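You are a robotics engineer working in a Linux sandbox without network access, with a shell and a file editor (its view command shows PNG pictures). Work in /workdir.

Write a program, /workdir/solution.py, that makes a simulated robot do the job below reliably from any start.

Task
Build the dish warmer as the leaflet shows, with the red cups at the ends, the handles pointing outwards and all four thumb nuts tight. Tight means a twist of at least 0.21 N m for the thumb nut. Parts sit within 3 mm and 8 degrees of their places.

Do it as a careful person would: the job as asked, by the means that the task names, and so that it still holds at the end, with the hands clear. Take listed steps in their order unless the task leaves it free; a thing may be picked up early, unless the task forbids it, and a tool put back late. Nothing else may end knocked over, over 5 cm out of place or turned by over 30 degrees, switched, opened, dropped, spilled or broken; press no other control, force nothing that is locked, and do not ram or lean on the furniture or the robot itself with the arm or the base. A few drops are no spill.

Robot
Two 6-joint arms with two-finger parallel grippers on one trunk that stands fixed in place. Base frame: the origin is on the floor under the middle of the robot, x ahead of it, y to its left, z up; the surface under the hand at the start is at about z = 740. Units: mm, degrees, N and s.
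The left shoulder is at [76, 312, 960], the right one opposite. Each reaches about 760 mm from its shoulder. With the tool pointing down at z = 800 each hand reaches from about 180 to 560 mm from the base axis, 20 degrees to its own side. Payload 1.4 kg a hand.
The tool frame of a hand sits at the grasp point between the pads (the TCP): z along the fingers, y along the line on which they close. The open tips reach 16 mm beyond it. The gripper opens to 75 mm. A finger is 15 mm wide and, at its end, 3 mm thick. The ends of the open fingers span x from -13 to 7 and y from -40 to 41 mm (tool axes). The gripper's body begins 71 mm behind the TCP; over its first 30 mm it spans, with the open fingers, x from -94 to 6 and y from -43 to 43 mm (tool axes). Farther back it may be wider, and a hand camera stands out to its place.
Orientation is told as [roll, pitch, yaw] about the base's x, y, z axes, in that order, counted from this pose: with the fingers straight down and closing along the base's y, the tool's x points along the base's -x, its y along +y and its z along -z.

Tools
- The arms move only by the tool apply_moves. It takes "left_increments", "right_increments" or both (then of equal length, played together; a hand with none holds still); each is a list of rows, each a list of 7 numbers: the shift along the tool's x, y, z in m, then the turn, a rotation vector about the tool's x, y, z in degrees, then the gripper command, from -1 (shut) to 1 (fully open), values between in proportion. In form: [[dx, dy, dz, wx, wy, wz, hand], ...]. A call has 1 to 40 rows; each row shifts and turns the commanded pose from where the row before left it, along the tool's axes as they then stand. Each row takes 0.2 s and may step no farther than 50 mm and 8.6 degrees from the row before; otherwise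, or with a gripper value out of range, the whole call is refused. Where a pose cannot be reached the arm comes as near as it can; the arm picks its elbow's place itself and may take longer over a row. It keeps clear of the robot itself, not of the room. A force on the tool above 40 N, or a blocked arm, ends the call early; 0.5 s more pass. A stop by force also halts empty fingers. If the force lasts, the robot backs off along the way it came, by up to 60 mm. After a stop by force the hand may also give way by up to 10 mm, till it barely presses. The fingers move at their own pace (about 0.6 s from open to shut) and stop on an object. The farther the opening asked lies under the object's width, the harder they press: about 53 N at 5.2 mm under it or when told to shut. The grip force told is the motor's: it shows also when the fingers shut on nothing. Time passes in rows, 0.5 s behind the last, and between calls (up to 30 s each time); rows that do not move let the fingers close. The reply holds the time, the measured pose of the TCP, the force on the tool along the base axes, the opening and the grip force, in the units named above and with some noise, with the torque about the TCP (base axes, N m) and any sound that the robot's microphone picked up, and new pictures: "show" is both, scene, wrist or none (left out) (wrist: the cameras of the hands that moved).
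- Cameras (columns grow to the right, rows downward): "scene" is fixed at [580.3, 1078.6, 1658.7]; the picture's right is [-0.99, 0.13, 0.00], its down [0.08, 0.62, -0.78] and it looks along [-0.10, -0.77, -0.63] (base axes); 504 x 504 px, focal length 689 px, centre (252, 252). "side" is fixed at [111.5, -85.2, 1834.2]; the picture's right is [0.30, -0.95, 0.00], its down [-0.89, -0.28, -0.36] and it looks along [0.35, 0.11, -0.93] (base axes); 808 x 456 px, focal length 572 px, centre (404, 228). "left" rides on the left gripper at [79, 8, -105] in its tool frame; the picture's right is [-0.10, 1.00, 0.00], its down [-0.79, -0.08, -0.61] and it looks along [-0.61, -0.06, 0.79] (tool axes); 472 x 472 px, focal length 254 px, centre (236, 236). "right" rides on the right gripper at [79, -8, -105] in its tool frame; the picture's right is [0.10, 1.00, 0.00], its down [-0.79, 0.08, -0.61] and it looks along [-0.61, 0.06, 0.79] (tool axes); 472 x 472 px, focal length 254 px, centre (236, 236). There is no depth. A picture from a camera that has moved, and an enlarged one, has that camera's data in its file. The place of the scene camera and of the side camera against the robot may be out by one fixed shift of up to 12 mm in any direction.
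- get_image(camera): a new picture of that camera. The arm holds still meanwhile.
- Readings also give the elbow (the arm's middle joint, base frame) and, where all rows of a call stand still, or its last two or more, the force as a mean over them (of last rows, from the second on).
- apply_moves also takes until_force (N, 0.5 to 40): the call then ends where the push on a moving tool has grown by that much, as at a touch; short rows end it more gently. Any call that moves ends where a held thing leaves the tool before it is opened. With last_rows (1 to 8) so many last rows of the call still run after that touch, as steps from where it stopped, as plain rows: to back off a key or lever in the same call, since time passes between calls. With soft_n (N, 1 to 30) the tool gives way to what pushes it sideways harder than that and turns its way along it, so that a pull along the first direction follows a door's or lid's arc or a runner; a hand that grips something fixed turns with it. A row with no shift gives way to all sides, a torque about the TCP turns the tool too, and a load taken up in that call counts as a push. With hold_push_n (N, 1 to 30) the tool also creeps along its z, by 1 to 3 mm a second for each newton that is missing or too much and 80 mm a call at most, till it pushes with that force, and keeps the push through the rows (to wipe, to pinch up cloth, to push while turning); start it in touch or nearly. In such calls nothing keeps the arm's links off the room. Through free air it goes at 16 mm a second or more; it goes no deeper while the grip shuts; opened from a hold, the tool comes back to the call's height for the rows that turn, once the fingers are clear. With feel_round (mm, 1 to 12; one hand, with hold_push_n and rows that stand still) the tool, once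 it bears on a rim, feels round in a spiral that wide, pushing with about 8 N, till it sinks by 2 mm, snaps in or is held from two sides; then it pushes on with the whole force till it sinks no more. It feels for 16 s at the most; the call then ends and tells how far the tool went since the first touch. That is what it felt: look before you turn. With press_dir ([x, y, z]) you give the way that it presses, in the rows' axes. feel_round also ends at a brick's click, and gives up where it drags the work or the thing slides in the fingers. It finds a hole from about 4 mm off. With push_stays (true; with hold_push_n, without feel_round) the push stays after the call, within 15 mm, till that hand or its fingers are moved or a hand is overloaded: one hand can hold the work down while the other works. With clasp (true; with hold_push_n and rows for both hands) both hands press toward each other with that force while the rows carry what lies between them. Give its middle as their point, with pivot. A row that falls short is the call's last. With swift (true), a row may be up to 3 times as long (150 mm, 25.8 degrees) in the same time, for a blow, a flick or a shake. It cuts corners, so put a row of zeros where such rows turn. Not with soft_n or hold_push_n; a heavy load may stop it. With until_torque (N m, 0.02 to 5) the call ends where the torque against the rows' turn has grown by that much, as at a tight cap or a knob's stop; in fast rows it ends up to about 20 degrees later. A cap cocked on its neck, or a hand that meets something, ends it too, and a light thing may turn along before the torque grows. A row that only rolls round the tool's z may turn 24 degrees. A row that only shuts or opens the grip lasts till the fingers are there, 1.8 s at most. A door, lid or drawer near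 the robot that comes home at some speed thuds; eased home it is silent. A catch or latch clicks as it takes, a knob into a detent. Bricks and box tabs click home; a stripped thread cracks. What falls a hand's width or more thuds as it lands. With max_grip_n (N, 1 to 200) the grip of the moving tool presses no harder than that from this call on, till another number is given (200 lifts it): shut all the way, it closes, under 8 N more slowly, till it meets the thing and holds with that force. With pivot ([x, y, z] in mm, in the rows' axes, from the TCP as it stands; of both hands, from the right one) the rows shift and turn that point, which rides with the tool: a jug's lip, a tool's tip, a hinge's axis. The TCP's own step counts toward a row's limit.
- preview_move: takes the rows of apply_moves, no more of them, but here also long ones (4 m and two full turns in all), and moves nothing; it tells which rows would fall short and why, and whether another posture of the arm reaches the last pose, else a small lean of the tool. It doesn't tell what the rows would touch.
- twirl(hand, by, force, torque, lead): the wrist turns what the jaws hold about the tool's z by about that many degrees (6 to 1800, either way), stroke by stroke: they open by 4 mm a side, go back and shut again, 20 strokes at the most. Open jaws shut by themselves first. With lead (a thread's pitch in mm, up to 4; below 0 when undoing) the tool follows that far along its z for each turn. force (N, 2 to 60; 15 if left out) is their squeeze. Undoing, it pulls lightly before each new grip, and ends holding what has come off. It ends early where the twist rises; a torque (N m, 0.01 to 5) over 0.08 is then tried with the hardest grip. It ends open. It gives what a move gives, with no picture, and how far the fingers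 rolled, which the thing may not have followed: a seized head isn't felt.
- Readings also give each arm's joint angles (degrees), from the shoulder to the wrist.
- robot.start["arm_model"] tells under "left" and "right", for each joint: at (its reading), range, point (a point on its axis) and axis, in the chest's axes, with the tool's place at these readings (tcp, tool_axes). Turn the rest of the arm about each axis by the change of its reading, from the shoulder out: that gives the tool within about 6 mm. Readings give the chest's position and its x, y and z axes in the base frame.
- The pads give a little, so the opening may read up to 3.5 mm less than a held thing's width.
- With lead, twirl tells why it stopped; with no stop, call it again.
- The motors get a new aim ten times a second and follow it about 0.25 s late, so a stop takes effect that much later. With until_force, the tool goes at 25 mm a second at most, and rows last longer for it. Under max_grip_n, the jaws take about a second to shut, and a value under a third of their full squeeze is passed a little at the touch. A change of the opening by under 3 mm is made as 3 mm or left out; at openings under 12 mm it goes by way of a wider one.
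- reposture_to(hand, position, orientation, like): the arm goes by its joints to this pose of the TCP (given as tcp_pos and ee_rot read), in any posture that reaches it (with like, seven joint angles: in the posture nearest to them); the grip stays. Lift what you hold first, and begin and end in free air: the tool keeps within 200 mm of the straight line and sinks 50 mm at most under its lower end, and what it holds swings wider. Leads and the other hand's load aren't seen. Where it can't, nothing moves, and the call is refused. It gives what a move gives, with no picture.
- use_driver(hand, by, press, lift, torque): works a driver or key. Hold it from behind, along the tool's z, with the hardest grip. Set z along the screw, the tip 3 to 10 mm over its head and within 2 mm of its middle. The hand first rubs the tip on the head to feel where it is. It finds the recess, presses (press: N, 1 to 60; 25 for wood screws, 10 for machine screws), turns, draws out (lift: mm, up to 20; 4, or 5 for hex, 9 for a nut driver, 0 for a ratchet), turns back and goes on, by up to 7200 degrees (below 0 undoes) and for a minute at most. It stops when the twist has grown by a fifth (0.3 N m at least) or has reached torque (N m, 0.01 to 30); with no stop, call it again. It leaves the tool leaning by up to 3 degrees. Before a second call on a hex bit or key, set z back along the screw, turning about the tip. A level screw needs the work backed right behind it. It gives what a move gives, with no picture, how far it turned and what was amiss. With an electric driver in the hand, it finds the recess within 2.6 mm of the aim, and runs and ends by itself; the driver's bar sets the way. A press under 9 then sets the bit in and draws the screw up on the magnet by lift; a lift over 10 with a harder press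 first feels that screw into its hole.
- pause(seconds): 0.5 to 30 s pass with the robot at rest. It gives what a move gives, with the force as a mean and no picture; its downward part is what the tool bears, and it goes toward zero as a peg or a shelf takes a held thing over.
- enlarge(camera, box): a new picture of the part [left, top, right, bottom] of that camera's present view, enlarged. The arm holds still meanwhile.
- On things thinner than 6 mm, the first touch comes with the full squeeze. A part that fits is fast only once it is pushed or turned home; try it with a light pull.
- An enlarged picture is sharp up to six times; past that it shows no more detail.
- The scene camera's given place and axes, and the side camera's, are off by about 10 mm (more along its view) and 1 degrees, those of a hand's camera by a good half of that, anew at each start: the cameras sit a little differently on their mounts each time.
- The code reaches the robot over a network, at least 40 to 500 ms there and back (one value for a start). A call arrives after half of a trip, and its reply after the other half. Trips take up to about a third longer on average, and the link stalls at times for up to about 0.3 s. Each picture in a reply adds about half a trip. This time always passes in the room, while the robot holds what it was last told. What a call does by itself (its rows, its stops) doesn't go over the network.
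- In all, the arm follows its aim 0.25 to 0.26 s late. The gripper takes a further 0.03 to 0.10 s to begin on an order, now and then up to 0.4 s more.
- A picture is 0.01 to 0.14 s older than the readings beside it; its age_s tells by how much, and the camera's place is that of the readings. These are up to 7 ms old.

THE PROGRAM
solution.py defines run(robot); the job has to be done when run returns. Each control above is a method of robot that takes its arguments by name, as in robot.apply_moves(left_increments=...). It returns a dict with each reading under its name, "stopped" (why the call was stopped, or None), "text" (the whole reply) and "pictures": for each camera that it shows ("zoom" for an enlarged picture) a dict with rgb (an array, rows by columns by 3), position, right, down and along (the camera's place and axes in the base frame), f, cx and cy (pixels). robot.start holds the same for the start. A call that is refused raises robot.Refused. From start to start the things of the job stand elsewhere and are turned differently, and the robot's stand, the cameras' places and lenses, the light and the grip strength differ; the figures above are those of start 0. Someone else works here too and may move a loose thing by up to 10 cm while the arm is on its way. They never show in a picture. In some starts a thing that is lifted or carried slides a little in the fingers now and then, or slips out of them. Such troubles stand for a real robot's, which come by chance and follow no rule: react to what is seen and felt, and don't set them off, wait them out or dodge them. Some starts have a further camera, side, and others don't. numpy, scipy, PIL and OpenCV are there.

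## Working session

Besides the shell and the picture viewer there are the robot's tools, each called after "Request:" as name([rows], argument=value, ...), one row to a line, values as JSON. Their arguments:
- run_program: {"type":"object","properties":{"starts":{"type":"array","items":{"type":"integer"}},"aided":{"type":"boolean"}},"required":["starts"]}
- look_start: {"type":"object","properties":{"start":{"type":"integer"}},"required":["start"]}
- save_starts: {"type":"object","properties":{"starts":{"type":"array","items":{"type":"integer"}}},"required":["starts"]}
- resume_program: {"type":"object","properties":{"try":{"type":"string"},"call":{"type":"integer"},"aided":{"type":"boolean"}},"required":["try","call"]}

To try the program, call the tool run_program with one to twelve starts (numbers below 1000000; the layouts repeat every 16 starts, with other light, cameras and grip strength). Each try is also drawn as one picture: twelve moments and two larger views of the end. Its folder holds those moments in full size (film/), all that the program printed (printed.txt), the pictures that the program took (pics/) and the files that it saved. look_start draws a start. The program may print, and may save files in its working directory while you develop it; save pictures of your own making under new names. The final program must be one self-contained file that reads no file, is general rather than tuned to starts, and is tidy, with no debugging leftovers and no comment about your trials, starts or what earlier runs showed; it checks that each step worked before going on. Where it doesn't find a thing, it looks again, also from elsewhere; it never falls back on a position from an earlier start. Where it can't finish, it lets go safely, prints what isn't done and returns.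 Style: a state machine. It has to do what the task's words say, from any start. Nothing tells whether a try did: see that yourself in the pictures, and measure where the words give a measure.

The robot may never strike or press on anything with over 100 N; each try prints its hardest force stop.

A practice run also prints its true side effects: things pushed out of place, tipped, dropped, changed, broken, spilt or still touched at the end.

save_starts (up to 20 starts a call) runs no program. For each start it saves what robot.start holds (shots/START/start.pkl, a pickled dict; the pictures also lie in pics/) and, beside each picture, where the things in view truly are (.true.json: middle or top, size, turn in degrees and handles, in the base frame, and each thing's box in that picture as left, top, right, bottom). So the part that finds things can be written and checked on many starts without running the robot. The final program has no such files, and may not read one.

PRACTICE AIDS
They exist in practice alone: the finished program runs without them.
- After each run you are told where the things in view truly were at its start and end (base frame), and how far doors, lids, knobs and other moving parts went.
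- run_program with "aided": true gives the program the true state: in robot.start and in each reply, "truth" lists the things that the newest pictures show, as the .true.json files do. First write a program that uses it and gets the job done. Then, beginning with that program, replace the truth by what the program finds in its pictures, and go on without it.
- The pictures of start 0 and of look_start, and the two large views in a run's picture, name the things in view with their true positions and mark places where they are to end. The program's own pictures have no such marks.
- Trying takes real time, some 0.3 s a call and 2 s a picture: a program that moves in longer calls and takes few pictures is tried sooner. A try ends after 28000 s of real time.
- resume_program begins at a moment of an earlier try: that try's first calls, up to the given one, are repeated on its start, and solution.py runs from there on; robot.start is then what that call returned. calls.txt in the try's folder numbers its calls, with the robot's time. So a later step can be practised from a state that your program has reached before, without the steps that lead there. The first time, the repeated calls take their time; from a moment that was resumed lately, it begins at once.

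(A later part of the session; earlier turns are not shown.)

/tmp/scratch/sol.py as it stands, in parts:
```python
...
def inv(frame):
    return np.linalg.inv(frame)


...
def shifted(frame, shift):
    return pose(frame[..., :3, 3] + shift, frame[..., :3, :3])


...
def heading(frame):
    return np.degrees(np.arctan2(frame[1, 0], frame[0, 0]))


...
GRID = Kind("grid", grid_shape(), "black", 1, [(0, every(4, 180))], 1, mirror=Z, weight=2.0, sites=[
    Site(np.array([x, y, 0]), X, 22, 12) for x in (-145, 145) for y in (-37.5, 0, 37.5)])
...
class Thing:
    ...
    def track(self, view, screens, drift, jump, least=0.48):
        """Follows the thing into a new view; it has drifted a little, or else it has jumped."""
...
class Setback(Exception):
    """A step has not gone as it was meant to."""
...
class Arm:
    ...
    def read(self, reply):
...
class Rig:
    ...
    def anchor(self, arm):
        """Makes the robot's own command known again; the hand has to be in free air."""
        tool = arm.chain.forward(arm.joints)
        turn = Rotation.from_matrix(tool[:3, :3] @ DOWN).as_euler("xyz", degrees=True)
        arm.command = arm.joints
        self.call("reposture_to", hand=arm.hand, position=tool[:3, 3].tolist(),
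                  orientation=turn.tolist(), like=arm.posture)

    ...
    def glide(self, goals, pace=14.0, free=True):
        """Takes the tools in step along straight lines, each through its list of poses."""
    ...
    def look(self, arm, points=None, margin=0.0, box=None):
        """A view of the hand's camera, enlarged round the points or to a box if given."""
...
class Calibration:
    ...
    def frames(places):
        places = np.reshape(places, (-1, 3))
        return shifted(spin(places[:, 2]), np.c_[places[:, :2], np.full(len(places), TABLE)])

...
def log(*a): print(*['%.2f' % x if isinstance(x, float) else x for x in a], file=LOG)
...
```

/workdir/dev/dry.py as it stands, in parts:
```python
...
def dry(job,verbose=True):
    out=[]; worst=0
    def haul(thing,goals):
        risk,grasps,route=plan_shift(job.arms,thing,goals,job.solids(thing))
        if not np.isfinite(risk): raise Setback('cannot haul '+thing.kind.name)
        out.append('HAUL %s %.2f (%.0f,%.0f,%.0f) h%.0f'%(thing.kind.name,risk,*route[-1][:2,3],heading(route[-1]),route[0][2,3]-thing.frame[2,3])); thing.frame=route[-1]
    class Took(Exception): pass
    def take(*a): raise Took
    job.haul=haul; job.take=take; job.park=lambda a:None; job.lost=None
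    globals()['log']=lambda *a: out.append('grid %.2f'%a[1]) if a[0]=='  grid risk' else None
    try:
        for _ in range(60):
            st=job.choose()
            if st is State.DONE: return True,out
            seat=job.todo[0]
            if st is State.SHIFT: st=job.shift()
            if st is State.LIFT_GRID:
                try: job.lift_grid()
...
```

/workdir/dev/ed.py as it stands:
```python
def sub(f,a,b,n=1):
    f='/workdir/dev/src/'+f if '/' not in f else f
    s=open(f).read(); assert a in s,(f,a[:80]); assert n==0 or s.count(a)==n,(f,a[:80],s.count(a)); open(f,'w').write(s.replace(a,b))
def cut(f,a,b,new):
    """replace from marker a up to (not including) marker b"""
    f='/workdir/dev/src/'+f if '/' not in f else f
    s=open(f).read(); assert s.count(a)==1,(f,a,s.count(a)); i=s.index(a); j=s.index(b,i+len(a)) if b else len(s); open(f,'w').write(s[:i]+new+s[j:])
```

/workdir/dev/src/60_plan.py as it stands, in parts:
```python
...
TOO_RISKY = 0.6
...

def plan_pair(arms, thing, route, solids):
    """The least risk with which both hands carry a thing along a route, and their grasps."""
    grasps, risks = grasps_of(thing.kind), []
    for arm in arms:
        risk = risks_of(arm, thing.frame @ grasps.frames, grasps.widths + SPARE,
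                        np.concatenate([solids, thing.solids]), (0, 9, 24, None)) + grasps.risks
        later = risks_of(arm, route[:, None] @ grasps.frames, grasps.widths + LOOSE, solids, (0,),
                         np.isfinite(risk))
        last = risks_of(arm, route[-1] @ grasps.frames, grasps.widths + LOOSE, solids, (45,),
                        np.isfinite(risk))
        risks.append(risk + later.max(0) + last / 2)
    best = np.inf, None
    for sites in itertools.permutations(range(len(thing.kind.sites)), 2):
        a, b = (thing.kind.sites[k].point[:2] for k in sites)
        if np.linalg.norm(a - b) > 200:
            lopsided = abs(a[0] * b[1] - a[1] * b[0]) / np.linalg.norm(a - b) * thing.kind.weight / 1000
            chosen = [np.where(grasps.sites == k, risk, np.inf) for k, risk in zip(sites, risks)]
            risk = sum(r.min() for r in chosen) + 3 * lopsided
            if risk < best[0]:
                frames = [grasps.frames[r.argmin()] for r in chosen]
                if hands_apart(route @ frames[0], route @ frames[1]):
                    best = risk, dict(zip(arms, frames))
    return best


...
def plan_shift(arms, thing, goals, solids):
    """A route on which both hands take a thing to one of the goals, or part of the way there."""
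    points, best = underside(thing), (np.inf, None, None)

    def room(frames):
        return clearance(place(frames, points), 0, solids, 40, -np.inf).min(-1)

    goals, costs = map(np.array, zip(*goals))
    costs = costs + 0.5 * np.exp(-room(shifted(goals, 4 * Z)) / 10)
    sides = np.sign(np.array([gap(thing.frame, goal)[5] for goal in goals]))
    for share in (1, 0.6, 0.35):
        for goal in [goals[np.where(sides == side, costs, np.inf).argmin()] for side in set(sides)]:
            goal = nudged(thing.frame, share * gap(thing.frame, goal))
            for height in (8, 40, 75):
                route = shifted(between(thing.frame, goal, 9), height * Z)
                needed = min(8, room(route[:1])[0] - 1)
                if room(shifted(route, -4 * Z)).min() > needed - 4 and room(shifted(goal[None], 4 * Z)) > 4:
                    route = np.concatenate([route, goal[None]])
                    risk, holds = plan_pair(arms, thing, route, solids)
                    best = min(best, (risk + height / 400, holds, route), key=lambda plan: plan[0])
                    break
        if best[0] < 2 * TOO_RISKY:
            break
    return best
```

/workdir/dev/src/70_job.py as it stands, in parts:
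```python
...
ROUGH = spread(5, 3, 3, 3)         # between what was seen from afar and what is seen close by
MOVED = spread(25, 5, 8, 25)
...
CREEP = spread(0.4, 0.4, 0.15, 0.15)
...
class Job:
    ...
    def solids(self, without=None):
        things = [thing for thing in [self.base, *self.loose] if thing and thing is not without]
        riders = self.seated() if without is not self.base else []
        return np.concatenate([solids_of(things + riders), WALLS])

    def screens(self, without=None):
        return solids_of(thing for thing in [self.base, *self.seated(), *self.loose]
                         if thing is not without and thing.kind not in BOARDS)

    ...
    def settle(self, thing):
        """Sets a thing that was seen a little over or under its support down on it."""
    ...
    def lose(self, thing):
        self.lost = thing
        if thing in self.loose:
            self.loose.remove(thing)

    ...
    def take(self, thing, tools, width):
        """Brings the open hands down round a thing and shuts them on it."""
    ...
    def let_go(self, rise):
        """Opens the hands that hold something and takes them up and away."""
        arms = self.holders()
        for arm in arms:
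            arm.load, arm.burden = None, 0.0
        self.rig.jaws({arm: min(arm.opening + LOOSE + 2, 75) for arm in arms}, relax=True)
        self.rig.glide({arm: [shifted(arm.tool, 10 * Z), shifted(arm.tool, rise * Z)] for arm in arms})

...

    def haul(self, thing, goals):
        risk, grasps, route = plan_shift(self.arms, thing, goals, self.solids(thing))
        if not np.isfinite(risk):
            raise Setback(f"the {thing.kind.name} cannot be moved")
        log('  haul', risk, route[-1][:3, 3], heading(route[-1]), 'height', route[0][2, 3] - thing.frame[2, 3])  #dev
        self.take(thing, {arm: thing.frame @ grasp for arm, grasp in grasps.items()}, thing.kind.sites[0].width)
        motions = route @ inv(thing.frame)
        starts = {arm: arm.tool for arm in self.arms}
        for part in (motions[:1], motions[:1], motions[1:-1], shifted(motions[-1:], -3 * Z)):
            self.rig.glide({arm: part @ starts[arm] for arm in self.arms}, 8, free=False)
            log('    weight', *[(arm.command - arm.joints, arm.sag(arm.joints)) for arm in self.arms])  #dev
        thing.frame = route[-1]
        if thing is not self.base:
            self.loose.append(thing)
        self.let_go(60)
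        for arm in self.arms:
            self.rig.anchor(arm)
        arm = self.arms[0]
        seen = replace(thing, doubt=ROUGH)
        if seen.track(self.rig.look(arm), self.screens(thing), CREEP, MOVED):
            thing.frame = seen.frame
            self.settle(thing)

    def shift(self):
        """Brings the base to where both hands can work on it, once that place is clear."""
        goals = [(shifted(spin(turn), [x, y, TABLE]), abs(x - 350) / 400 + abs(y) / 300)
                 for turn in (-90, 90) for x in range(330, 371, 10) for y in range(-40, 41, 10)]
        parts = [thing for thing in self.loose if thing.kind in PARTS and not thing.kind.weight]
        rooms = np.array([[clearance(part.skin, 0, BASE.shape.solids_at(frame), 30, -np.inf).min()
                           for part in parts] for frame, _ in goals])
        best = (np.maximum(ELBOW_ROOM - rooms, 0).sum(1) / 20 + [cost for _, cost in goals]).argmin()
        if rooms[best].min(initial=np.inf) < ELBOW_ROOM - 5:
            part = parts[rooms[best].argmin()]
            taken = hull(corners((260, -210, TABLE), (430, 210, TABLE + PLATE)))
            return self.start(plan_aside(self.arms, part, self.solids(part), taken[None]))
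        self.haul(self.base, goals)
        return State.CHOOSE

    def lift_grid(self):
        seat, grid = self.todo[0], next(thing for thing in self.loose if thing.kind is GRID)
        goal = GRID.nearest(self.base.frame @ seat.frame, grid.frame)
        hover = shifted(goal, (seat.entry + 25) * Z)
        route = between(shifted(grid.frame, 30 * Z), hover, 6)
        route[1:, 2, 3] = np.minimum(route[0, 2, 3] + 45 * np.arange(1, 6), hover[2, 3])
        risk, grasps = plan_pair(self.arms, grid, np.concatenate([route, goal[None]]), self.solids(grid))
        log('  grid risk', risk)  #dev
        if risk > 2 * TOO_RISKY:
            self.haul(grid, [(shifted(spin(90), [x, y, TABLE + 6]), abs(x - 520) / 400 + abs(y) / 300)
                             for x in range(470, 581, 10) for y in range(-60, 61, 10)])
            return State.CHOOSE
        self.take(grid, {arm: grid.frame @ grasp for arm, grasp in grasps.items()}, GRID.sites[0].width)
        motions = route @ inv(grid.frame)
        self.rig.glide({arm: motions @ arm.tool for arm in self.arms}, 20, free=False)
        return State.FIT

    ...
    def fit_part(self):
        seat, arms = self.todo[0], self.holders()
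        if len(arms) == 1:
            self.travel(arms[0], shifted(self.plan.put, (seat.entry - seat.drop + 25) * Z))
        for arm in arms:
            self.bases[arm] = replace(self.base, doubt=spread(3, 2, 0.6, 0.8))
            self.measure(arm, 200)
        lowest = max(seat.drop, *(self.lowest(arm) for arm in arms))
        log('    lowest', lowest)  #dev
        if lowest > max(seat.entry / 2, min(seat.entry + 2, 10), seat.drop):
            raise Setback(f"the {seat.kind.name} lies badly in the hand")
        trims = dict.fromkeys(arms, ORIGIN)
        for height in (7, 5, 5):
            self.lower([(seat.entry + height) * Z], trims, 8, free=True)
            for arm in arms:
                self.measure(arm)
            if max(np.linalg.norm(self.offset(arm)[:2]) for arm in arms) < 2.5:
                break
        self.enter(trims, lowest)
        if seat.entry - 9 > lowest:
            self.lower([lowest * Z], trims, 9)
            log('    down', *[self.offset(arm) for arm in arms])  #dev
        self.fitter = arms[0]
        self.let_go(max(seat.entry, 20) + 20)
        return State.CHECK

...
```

```bash
cd /workdir; python3 - <<'EOF'
exec(open('dev/ed.py').read())
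f='60_plan.py'
sub(f,'''def plan_pair(arms, thing, route, solids):
    """The least risk with which both hands carry a thing along a route, and their grasps."""''','''def plan_hold(arms, thing, route, solids):
    """The least risk with which one hand or both take a thing along a route, and their grasps."""''')
sub(f,'''    best = np.inf, None
    for sites''','''    if len(arms) == 1:
        return risks[0].min(), {arms[0]: grasps.frames[risks[0].argmin()]}
    best = np.inf, None
    for sites''')
sub(f,'''"""A route on which both hands take a thing to one of the goals, or part of the way there."""''','''"""A route to one of the goals, or part of the way there; two hands carry the thing, one drags it."""''')
sub(f,"for height in (8, 40, 75):","for height in (8, 40, 75) if len(arms) > 1 else (3,):")
sub(f,"plan_pair(","plan_hold(")
f='70_job.py'
sub(f,"plan_pair(","plan_hold(")
cut(f,"    def haul(self","    def shift(self",'''    def haul(self, thing, goals):
        plans = [plan_shift(self.arms, thing, goals, self.solids(thing))]
        if thing.kind is GRID and plans[0][0] > TOO_RISKY:
            plans += [plan_shift([arm], thing, goals, self.solids(thing)) for arm in self.arms]
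        risk, grasps, route = min(plans, key=lambda plan: plan[0] + TOO_RISKY * (plan is not plans[0]))
        if not np.isfinite(risk):
            self.lose(thing)
            raise Setback(f"the {thing.kind.name} cannot be moved")
        log('  haul', thing.kind.name, len(grasps), risk, route[-1][:3, 3], heading(route[-1]), 'height', route[0][2, 3] - thing.frame[2, 3])  #dev
        if DEV.get('dry'): thing.frame = route[-1]; return  #dev
        self.take(thing, {arm: thing.frame @ grasp for arm, grasp in grasps.items()}, thing.kind.sites[0].width)
        motions = route @ inv(thing.frame)
        starts = {arm: arm.tool for arm in grasps}
        for part in (motions[:1], motions[:1], motions[1:-1], shifted(motions[-1:], -3 * Z)):
            self.rig.glide({arm: part @ start for arm, start in starts.items()}, 8, free=False)
        thing.frame = route[-1]
        if thing is not self.base:
            self.loose.append(thing)
        self.let_go(60)
        for arm in grasps:
            self.rig.anchor(arm)
        seen = replace(thing, doubt=ROUGH)
        if seen.track(self.rig.look(next(iter(grasps))), self.screens(thing), CREEP, MOVED):
            thing.frame = seen.frame
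            self.settle(thing)
        else:
            self.lose(thing)

''')
s=open('dev/dry.py').read()
i=s.index("    def haul("); j=s.index("    class Took")
s=s[:i]+"    DEV['dry']=True\n"+s[j:]
s=s.replace("job.haul=haul; ","").replace("if a[0]=='  grid risk' else None","if a[0]=='  grid risk' else out.append('HAUL %s x%d %.2f (%.0f,%.0f,%.0f) h%.0f'%(a[1],a[2],a[3],a[4][0],a[4][1],a[5],a[7])) if a[0]=='  haul' else None")
open('dev/dry.py','w').write(s)
EOF
(python3 dev/dry.py 031_start19 036_start37 > /tmp/d1.txt 2>&1 &) ; python3 dev/dry.py 036_start39 031_start15; sleep 5; cat /tmp/d1.txt
```

```text
036_start39 L7 FAIL 6s blue cup l 0.01 8/8 relay; HAUL base x2 0.23 (340,0,-90) h40; grid inf; SETBACK the grid cannot be moved (array([ 644., -151.,  746.]), array([-0.,  0.,  1.]))
031_start15 L15 OK 6s blue cup l 0.01 0/0 relay; HAUL base x2 0.21 (350,0,-90) h40; tea light l 0.26 21/30; grid inf; HAUL grid x2 0.74 (520,-50,90) h8; grid 0.28; handle r 0.42 15/15; handle r 0.29 30/30
031_start19 L3 OK 8s HAUL base x2 0.18 (340,0,-90) h40; tea light l 0.46 30/30; grid inf; HAUL grid x2 0.58 (577,44,91) h8; grid 0.35; handle r 0.44 15/15 relay; handle r 0.26 23/22
```

```bash
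cd /workdir; ls; ls dev dev/src; wc -l dev/src/*; cat dev/build.sh; cat dev/dry.py; cat dev/st.py
```

```text
__pycache__
dev
pics
runs
shots
solution.py
start0
dev:
build.sh
data.py
devlog.py
dims.py
dry.py
ed.py
exp_head.py
fing.py
fing2.py
geo.py
kin0.py
kinds.py
l.sh
lib0.py
load.py
moves.py
p.sh
resume.txt
show.py
src
st.py
stat.py
t_board.py
t_body.py
t_body2.py
t_body3.py
t_body4.py
t_find.py
t_nut.py
t_plan.py
t_sv.py
util.py
x1.py
x2.py
x3.py
x4.py
x5.py
x6.py
x7.py
zoom.py

dev/src:
10_math.py
20_shape.py
25_parts.py
27_hand.py
30_view.py
33_kinds.py
35_find.py
40_arm.py
45_calib.py
50_move.py
60_plan.py
70_job.py
   104 dev/src/10_math.py
   176 dev/src/20_shape.py
   123 dev/src/25_parts.py
    37 dev/src/27_hand.py
   215 dev/src/30_view.py
   117 dev/src/33_kinds.py
   174 dev/src/35_find.py
   287 dev/src/40_arm.py
    56 dev/src/45_calib.py
    57 dev/src/50_move.py
   294 dev/src/60_plan.py
   718 dev/src/70_job.py
  2358 total
#!/bin/bash
# build.sh [stop] : dev build (with logging); build.sh final : the tidy program
cd /workdir
if [ "$1" = final ]; then cat dev/src/*.py | grep -v '#dev$' | sed 's/  #final$//' > solution.py
else (cat dev/src/*.py | grep -v '#final$'; cat dev/devlog.py; echo "DEV['stop'] = ${1:-99}"; [ -n "$2" ] && cat $2) > solution.py; fi
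python3 -m py_compile solution.py && wc -l solution.py
"""dry run of the planners from the state after the survey: dry.py RUN:CALL ..."""
exec(open('/workdir/dev/st.py').read())
def dry(job,verbose=True):
    out=[]; worst=0
    DEV['dry']=True
    class Took(Exception): pass
    def take(*a): raise Took
    job.take=take; job.park=lambda a:None; job.lost=None
    globals()['log']=lambda *a: out.append('grid %.2f'%a[1]) if a[0]=='  grid risk' else out.append('HAUL %s x%d %.2f (%.0f,%.0f,%.0f) h%.0f'%(a[1],a[2],a[3],a[4][0],a[4][1],a[5],a[7])) if a[0]=='  haul' else None
    try:
        for _ in range(60):
            st=job.choose()
            if st is State.DONE: return True,out
            seat=job.todo[0]
            if st is State.SHIFT: st=job.shift()
            if st is State.LIFT_GRID:
                try: job.lift_grid()
                except Took:
                    g=next(t for t in job.loose if t.kind is GRID); g.frame=job.base.frame@seat.frame
            if st is State.PICK:
                p=job.plan; t=p.thing
                if p.risk>0.25 or p.rest is not None: out.append('%s %s %.2f %.0f/%.0f%s'%(t.kind.name,p.arm.hand[0],p.risk,angle(p.pick[:3,2],-Z),angle(p.put[:3,2],-Z),'' if p.rest is None else ' relay'))
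                if p.rest is None: t.frame=job.base.frame@seat.frame
                else: t.frame=t.kind.righted(p.rest); job.relays+=1
                t.merit=.8
            if st is State.TIGHTEN:
                nut=next(t for t in job.loose if t.kind is NUT and seat.holds(t,job.base)); arm=job.arms[0 if nut.frame[1,3]>0 else 1]
                n=len(arc_over(arm,nut.frame[:3,3]))
                if n<200: out.append('arc %d'%n)
                job.next_seat(nut)
    except Setback as e: out.append('SETBACK %s %s'%(e,job.lost and (job.lost.frame[:3,3].round(),job.lost.frame[:3,2].round(1))))
    return False,out
if __name__=='__main__':
    for a in sys.argv[1:]:
        a=os.path.basename(a.rstrip('/')); run,_,n=a.partition(':')
        if not n:
            L=open('/workdir/runs/%s/log.txt'%run).read(); n=L.split('== CHOOSE call ')[1].split()[0]
        t0=time.time(); ok,out=dry(state(run,int(n)))
        print(run,'L%d'%(int(run.split('start')[1])%16),'OK' if ok else 'FAIL','%.0fs'%(time.time()-t0),'; '.join(out),flush=True)
"""load a state pickle with the current dev build: exec(open('/workdir/dev/st.py').read()); job=state('036_start39',64)"""
import os,sys
os.environ.setdefault('OMP_NUM_THREADS','1')
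os.makedirs('/tmp/scratch',exist_ok=True); os.chdir('/tmp/scratch')
import glob
_src=''.join(open(f).read() for f in sorted(glob.glob('/workdir/dev/src/*.py')))
_src='\n'.join(l for l in _src.split('\n') if not l.endswith('#final'))+open('/workdir/dev/devlog.py').read()
open('/tmp/scratch/sol.py','w').write(_src)
exec(compile(_src,'/tmp/scratch/sol.py','exec'))
class Rb:
    class Refused(Exception): pass
DEV['robot']=Rb
def state(run,n):
    return mend(U(open('/workdir/runs/%s/state%04d.pkl'%(run,n),'rb')).load()[0])
def listing(job):
    print('base',job.base.frame[:3,3].round(),round(heading(job.base.frame)))
    for t in job.loose: print(' ',t.kind.name,round(t.merit,2),t.frame[:3,3].round(),'tilt',round(angle(t.frame[:3,2],Z)),'head',round(heading(t.frame)), t.frame[:3,2].round(2))
def topview(job,name='/tmp/v.png',extra=()):
    im=np.full((760,1500,3),255,np.uint8)
    def px(p): return np.c_[750-p[:,1],900-p[:,0]].astype(np.int32)
    for t,c in [(t,(90,90,90)) for t in [job.base,*job.seated(),*job.loose]]+[(t,(0,0,255)) for t in extra]:
        sk=t.skin; n=0
        for s in t.solids:
            d=(np.c_[sk,np.ones(len(sk))]@s.T).max(1); p=sk[d<0.01]
            if len(p)>2: cv2.polylines(im,[cv2.convexHull(px(p))],True,c,1)
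    for x in range(200,900,100): cv2.putText(im,str(x),(0,900-x),0,.4,(0,0,0))
    for y in range(-700,701,100): cv2.putText(im,str(y),(750-y,750),0,.4,(0,0,0))
    cv2.imwrite(name,im)
```

```bash
cd /workdir; cat dev/src/60_plan*
```

```text
# ---------------------------------------------------------------- choosing grasps

SPARE = 14.0      # by how much the fingers open wider than the thing they go for
LOOSE = 8.0       # by how much they open to let it go
TOO_RISKY = 0.6


@dataclass
class Grasps:
    """Poses of the tool in the frame of a thing, with their sites, widths and risks of failing."""
    frames: np.ndarray
    sites: np.ndarray
    widths: np.ndarray
    risks: np.ndarray


@lru_cache(maxsize=None)
def grasps_of(kind):
    rows = []
    signs, pitches = (1,) if kind.round else (1, -1), every(15 if kind is BASE else 7.5)
    for (index, site), sign, pitch in itertools.product(enumerate(kind.sites), signs, pitches):
        axis, start = sign * site.axis, X if site.axis[2] else -Z
        turn = rot(pitch * axis) @ np.c_[np.cross(axis, start), axis, start]
        tip = 7.0 if abs(turn[2, 2]) > 0.9 else 4.5
        depths = [d for d in (-2, -0.5, 1, 3, 5, 8, 14, 22) if site.height / 2 - 25 < d < site.height - 4]
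        for depth in depths[-5:] if site.height else [None]:
            point, risk = site.point, 0.0
            if depth is not None:
                point = point - np.sign(turn[2, 2]) * (site.height / 2 - depth) * Z
                risk = np.exp(-(depth + tip) / 2.5)
            off_centre = 0 if kind.weight else np.linalg.norm(point) / 1500
            rows.append((pose(point - (16 - tip) * turn[:, 2], turn), index, site.width, risk + off_centre))
    return Grasps(*map(np.array, zip(*rows)))


def backed_off(tools):
    """Where the hand waits and looks before it goes down to these poses."""
    return shifted(tools, 22 * Z + 45 * unit(Z - tools[..., :3, 2]))


def stage_risk(arm, tools, openings, solids, scale):
    """The risk of running out of reach or of touching something; scale is the likely error."""
    room = arm.room(arm.joints_for(tools))
    risk = np.where(room > 0, 0.1 * np.exp(-np.maximum(room, 0) / 4), np.inf)
    able = np.isfinite(risk)
    if able.any():
        clear = hand_clearance(tools[able], openings[able], solids, 4 * scale)
        risk[able] += np.where(clear > 0, 0.3 * (np.exp(-np.maximum(clear, 0) / scale) - np.exp(-4)), np.inf)
    return risk


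def risks_of(arm, tools, openings, solids, rises, wanted=True):
    """The risk of coming down to each tool pose from these heights, or from backed off."""
    lean = angle(tools[..., :3, 2], -Z)
    risk = np.where(wanted & (lean < 56), 0.04 * (lean / 45) ** 2, np.inf)
    for mishap in arm.mishaps:
        near = np.linalg.norm(tools[..., :3, 3] - mishap[:3, 3], axis=-1) < 30
        risk += 0.2 * near * np.exp(2 * (np.sum(tools[..., :3, :3] * mishap[:3, :3], (-1, -2)) - 3))
    openings = np.broadcast_to(np.minimum(openings, 75), risk.shape)
    for rise in rises:
        live = np.isfinite(risk)
        if live.any():
            raised = backed_off(tools[live]) if rise is None else shifted(tools[live], rise * Z)
            risk[live] += stage_risk(arm, raised, openings[live], solids, 1.5 if rise == 0 else 2.5)
    return risk


def screened(eyes, targets, solids):
    """How far the solids get in the way of the sight from each eye to its target, from 0 to 1."""
    share = np.linspace(0.15, 0.8, 7)
    line = eyes[:, None] + share[:, None] * (targets - eyes)[:, None]
    return np.minimum(-clearance(line, 24 * share, solids, 0).min(-1) / 9, 1)


def sight_risk(arm, tools, solids):
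    """The risk that the hand's camera misses the held thing or what lies under it."""
    cameras = tools @ arm.mount
    foot = tools[:, :3, 3] * [1, 1, 0] + (TABLE + PLATE) * Z
    aside = angle(foot - cameras[:, :3, 3], cameras[:, :3, 2])
    return (0.1 * screened(cameras[:, :3, 3], place(tools, 12 * Z), solids)
            + 0.15 * np.clip((aside - 34) / 10, 0, 1))


def blind_risk(arm, tools, opening, marks):
    """The risk that the hand hides too many of the marks from its own camera."""
    view, local = View(arm.picture, arm.mount), place(inv(tools), marks).reshape(-1, 3)
    seen = view.inside(view.project(local), 10) & ~hidden(local, view.eye, hand_screens(opening))
    return np.maximum(0.25 - seen.reshape(len(tools), -1).mean(1), 0)


def best_of_alike(risk, tools):
    """For each grasp its least risk over the like poses of the thing, and the tool's pose for it."""
    return risk.min(0), tools[risk.argmin(0), np.arange(risk.shape[1])]


def pick_risks(arm, thing, solids, wanted=True):
    grasps = grasps_of(thing.kind)
    tools = thing.kind.alike(thing.frame)[:, None] @ grasps.frames
    around = solids if thing.kind.round else np.concatenate([solids, thing.solids])
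    risk = risks_of(arm, tools, grasps.widths + SPARE, around, (0, 9, 24, None), wanted)
    risk = np.maximum(risk, risks_of(arm, tools, grasps.widths, solids, (0,), np.isfinite(risk)))
    live = np.isfinite(risk)
    if live.any():
        eyes = place(backed_off(tools[live]), arm.mount[:3, 3])
        risk[live] += 0.15 * screened(eyes, thing.frame[:3, 3], solids)
    return best_of_alike(risk + grasps.risks, tools)


def put_risks(arm, kind, frame, entry, solids, wanted=True, marks=None):
    grasps = grasps_of(kind)
    tools = kind.alike(frame)[:, None] @ grasps.frames
    rises = sorted({0, 9, max(9, entry / 2), entry + 25})
    risk = risks_of(arm, tools, grasps.widths + LOOSE, solids, rises, wanted)
    live = np.isfinite(risk)
    if live.any():
        hovering = shifted(tools[live], entry * Z)
        risk[live] += sight_risk(arm, hovering, solids)
        if marks is not None:
            risk[live] += blind_risk(arm, hovering, kind.sites[0].width, marks)
    return best_of_alike(risk, tools)


def seat_risks(arm, seat, base, solids):
    frame = shifted(base.frame @ seat.frame, seat.drop * Z)
    rim = BASE.shape.edges[:, :3][BASE.shape.edges[:, 12] > 0][::4]
    marks = place(base.frame, rim[np.linalg.norm((rim - seat.frame[:3, 3])[:, :2], axis=1) < 130])
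    return put_risks(arm, seat.kind, frame, seat.entry - seat.drop, solids, marks=marks)


@dataclass
class Plan:
    """One hand takes a thing and puts it in its seat, or down where it is better to take."""
    risk: float
    arm: Arm
    thing: Thing
    width: float
    pick: np.ndarray
    put: np.ndarray
    rest: np.ndarray = None    # where the thing is set down, if it does not go to its seat


def join(arm, thing, picks, puts, more, rest=None):
    risk = picks[0] + puts[0]
    k = risk.argmin()
    return Plan(risk[k] + more, arm, thing, grasps_of(thing.kind).widths[k], picks[1][k], puts[1][k], rest)


def free_spots(kind, solids, near):
    """Some places on the bare table to set a thing down, the handiest first."""
    spots = np.array([(x, y, TABLE) for x in range(255, 481, 15) for y in range(-390, 391, 15)], float)
    size = np.hypot(*np.ptp(kind.shape.skin, axis=0)[:2]) / 2 if kind is HANDLE else 28
    room = clearance(spots + 4 * Z, size, solids, 60, -np.inf)
    cost = np.where(room > 12, np.linalg.norm(spots - near, axis=1) - 3 * room - spots[:, 0], np.inf)
    chosen = []
    while np.isfinite(cost.min()) and len(chosen) < 5:
        chosen.append(spots[cost.argmin()])
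        cost[np.linalg.norm(spots - chosen[-1], axis=1) < 70] = np.inf
    return chosen


def stagings(kind, solids, near):
    """Poses in which a thing may be set down on the table."""
    spots = free_spots(kind, solids, near)
    for tilt, spot in itertools.product(kind.stands, spots):
        for turn in [0] if kind.round and not tilt else every(45):
            yield kind.on_table(shifted(spin(turn) @ spin(tilt, X), spot))


def plan_part(arms, things, seat, base, solids_without, detour):
    """The safest way to get one of the things into the seat, or its first step if it takes up to three."""
    solids = solids_without(things[0] if len(things) == 1 else None)
    puts = {arm: seat_risks(arm, seat, base, solids) for arm in arms}
    picks = {(arm, thing): pick_risks(arm, thing, solids_without(thing))
             for arm in arms for thing in things}
    best = min((join(arm, thing, pick, puts[arm], max(0, 0.7 - thing.merit))
                for (arm, thing), pick in picks.items()), key=lambda plan: plan.risk)
    if best.risk < 0.2 + detour:
        return best
    onward = {arm: puts[arm][0] for arm in arms}    # the risk that is left for each grasp
    for good_enough in (0.45, 0.9):
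        ahead = dict(onward)
        for frame in stagings(seat.kind, solids, place(base.frame, seat.frame[:3, 3] * [1, 1, 0])):
            staged = Thing(seat.kind, seat.kind.righted(frame))
            later = detour + min(
                (pick_risks(arm, staged, solids, np.isfinite(ahead[arm]))[0] + ahead[arm]).min()
                for arm in arms) / 2
            for arm in arms if later < best.risk else ():
                down = put_risks(arm, seat.kind, frame, 0, solids)
                onward[arm] = np.minimum(onward[arm], down[0] + later)
                best = min([best] + [join(arm, thing, picks[arm, thing], down, later, frame)
                                     for thing in things], key=lambda plan: plan.risk)
            if best.risk < good_enough:
                return best
        if best.risk < 0.9:
            break
    return best


def plan_aside(arms, thing, solids, taken):
    """The safest way to set a thing down clear of the solids that are to take its place."""
    picks = {arm: pick_risks(arm, thing, solids) for arm in arms}
    solids = np.concatenate([solids, taken])
    plans = [join(arm, thing, picks[arm], put_risks(arm, thing.kind, frame, 0, solids), 0.002 * k, frame)
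             for k, frame in enumerate(stagings(thing.kind, solids, thing.frame[:3, 3])) for arm in arms]
    return min(plans, key=lambda plan: plan.risk)


def plan_down(arm, solids):
    """The safest way to set down what the hand holds, as it holds it."""
    kind, grasp = arm.load.kind, inv(arm.load.frame) @ arm.tool
    frames = np.concatenate([kind.alike(frame) for frame in stagings(kind, solids, arm.tool[:3, 3])])
    risk = risks_of(arm, frames @ grasp, arm.opening + LOOSE, solids, (3, 25))
    best = (risk + angle(frames[:, :3, 2], Z) / 1000).argmin()
    return Plan(risk[best], arm, arm.load, arm.opening, arm.tool, frames[best] @ grasp, frames[best])


def arc_over(arm, nut, press=0.0):
    """Postures a degree apart in which the hand holds a nut from above, in the way that it tightens."""
    joints = arm.joints_for(pose(nut + (13.5 - press) * Z, rot(np.outer(every(1), Z)) @ DOWN))
    joints = joints[np.argsort(joints[:, 5])]
    return max(np.split(joints, np.flatnonzero(arm.room(joints) <= 0)), key=len)[1:]


def underside(thing):
    """Points all over the bottom of the box round a thing, in its frame."""
    low, high = thing.kind.shape.skin.min(0), thing.kind.shape.skin.max(0)
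    return np.array([(x, y, low[2]) for x in np.linspace(low[0], high[0], 23)
                     for y in np.linspace(low[1], high[1], 9)])


def between(start, end, count):
    return nudged(start, np.outer(np.linspace(0, 1, count), gap(start, end)))


def plan_hold(arms, thing, route, solids):
    """The least risk with which one hand or both take a thing along a route, and their grasps."""
    grasps, risks = grasps_of(thing.kind), []
    for arm in arms:
        risk = risks_of(arm, thing.frame @ grasps.frames, grasps.widths + SPARE,
                        np.concatenate([solids, thing.solids]), (0, 9, 24, None)) + grasps.risks
        later = risks_of(arm, route[:, None] @ grasps.frames, grasps.widths + LOOSE, solids, (0,),
                         np.isfinite(risk))
        last = risks_of(arm, route[-1] @ grasps.frames, grasps.widths + LOOSE, solids, (45,),
                        np.isfinite(risk))
        risks.append(risk + later.max(0) + last / 2)
    if len(arms) == 1:
        return risks[0].min(), {arms[0]: grasps.frames[risks[0].argmin()]}
    best = np.inf, None
    for sites in itertools.permutations(range(len(thing.kind.sites)), 2):
        a, b = (thing.kind.sites[k].point[:2] for k in sites)
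        if np.linalg.norm(a - b) > 200:
            lopsided = abs(a[0] * b[1] - a[1] * b[0]) / np.linalg.norm(a - b) * thing.kind.weight / 1000
            chosen = [np.where(grasps.sites == k, risk, np.inf) for k, risk in zip(sites, risks)]
            risk = sum(r.min() for r in chosen) + 3 * lopsided
            if risk < best[0]:
                frames = [grasps.frames[r.argmin()] for r in chosen]
                if hands_apart(route @ frames[0], route @ frames[1]):
                    best = risk, dict(zip(arms, frames))
    return best


def hands_apart(left, right):
    """Whether the hands keep clear of each other and the arms stay uncrossed."""
    balls = hand_balls()[:24]
    apart = np.linalg.norm(place(left, balls[:, :3])[:, None] - place(right, balls[:, :3])[:, :, None], axis=-1)
    return (apart - balls[:, 3] - balls[:, 3:4]).min() > 30 and (left - right)[:, 1, 3].min() > 0


def plan_shift(arms, thing, goals, solids):
    """A route to one of the goals, or part of the way there; two hands carry the thing, one drags it."""
    points, best = underside(thing), (np.inf, None, None)

    def room(frames):
        return clearance(place(frames, points), 0, solids, 40, -np.inf).min(-1)

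    goals, costs = map(np.array, zip(*goals))
    costs = costs + 0.5 * np.exp(-room(shifted(goals, 4 * Z)) / 10)
    sides = np.sign(np.array([gap(thing.frame, goal)[5] for goal in goals]))
    for share in (1, 0.6, 0.35):
        for goal in [goals[np.where(sides == side, costs, np.inf).argmin()] for side in set(sides)]:
            goal = nudged(thing.frame, share * gap(thing.frame, goal))
            for height in (8, 40, 75) if len(arms) > 1 else (3,):
                route = shifted(between(thing.frame, goal, 9), height * Z)
                needed = min(8, room(route[:1])[0] - 1)
                if room(shifted(route, -4 * Z)).min() > needed - 4 and room(shifted(goal[None], 4 * Z)) > 4:
                    route = np.concatenate([route, goal[None]])
                    risk, holds = plan_hold(arms, thing, route, solids)
                    best = min(best, (risk + height / 400, holds, route), key=lambda plan: plan[0])
                    break
        if best[0] < 2 * TOO_RISKY:
            break
    return best
```

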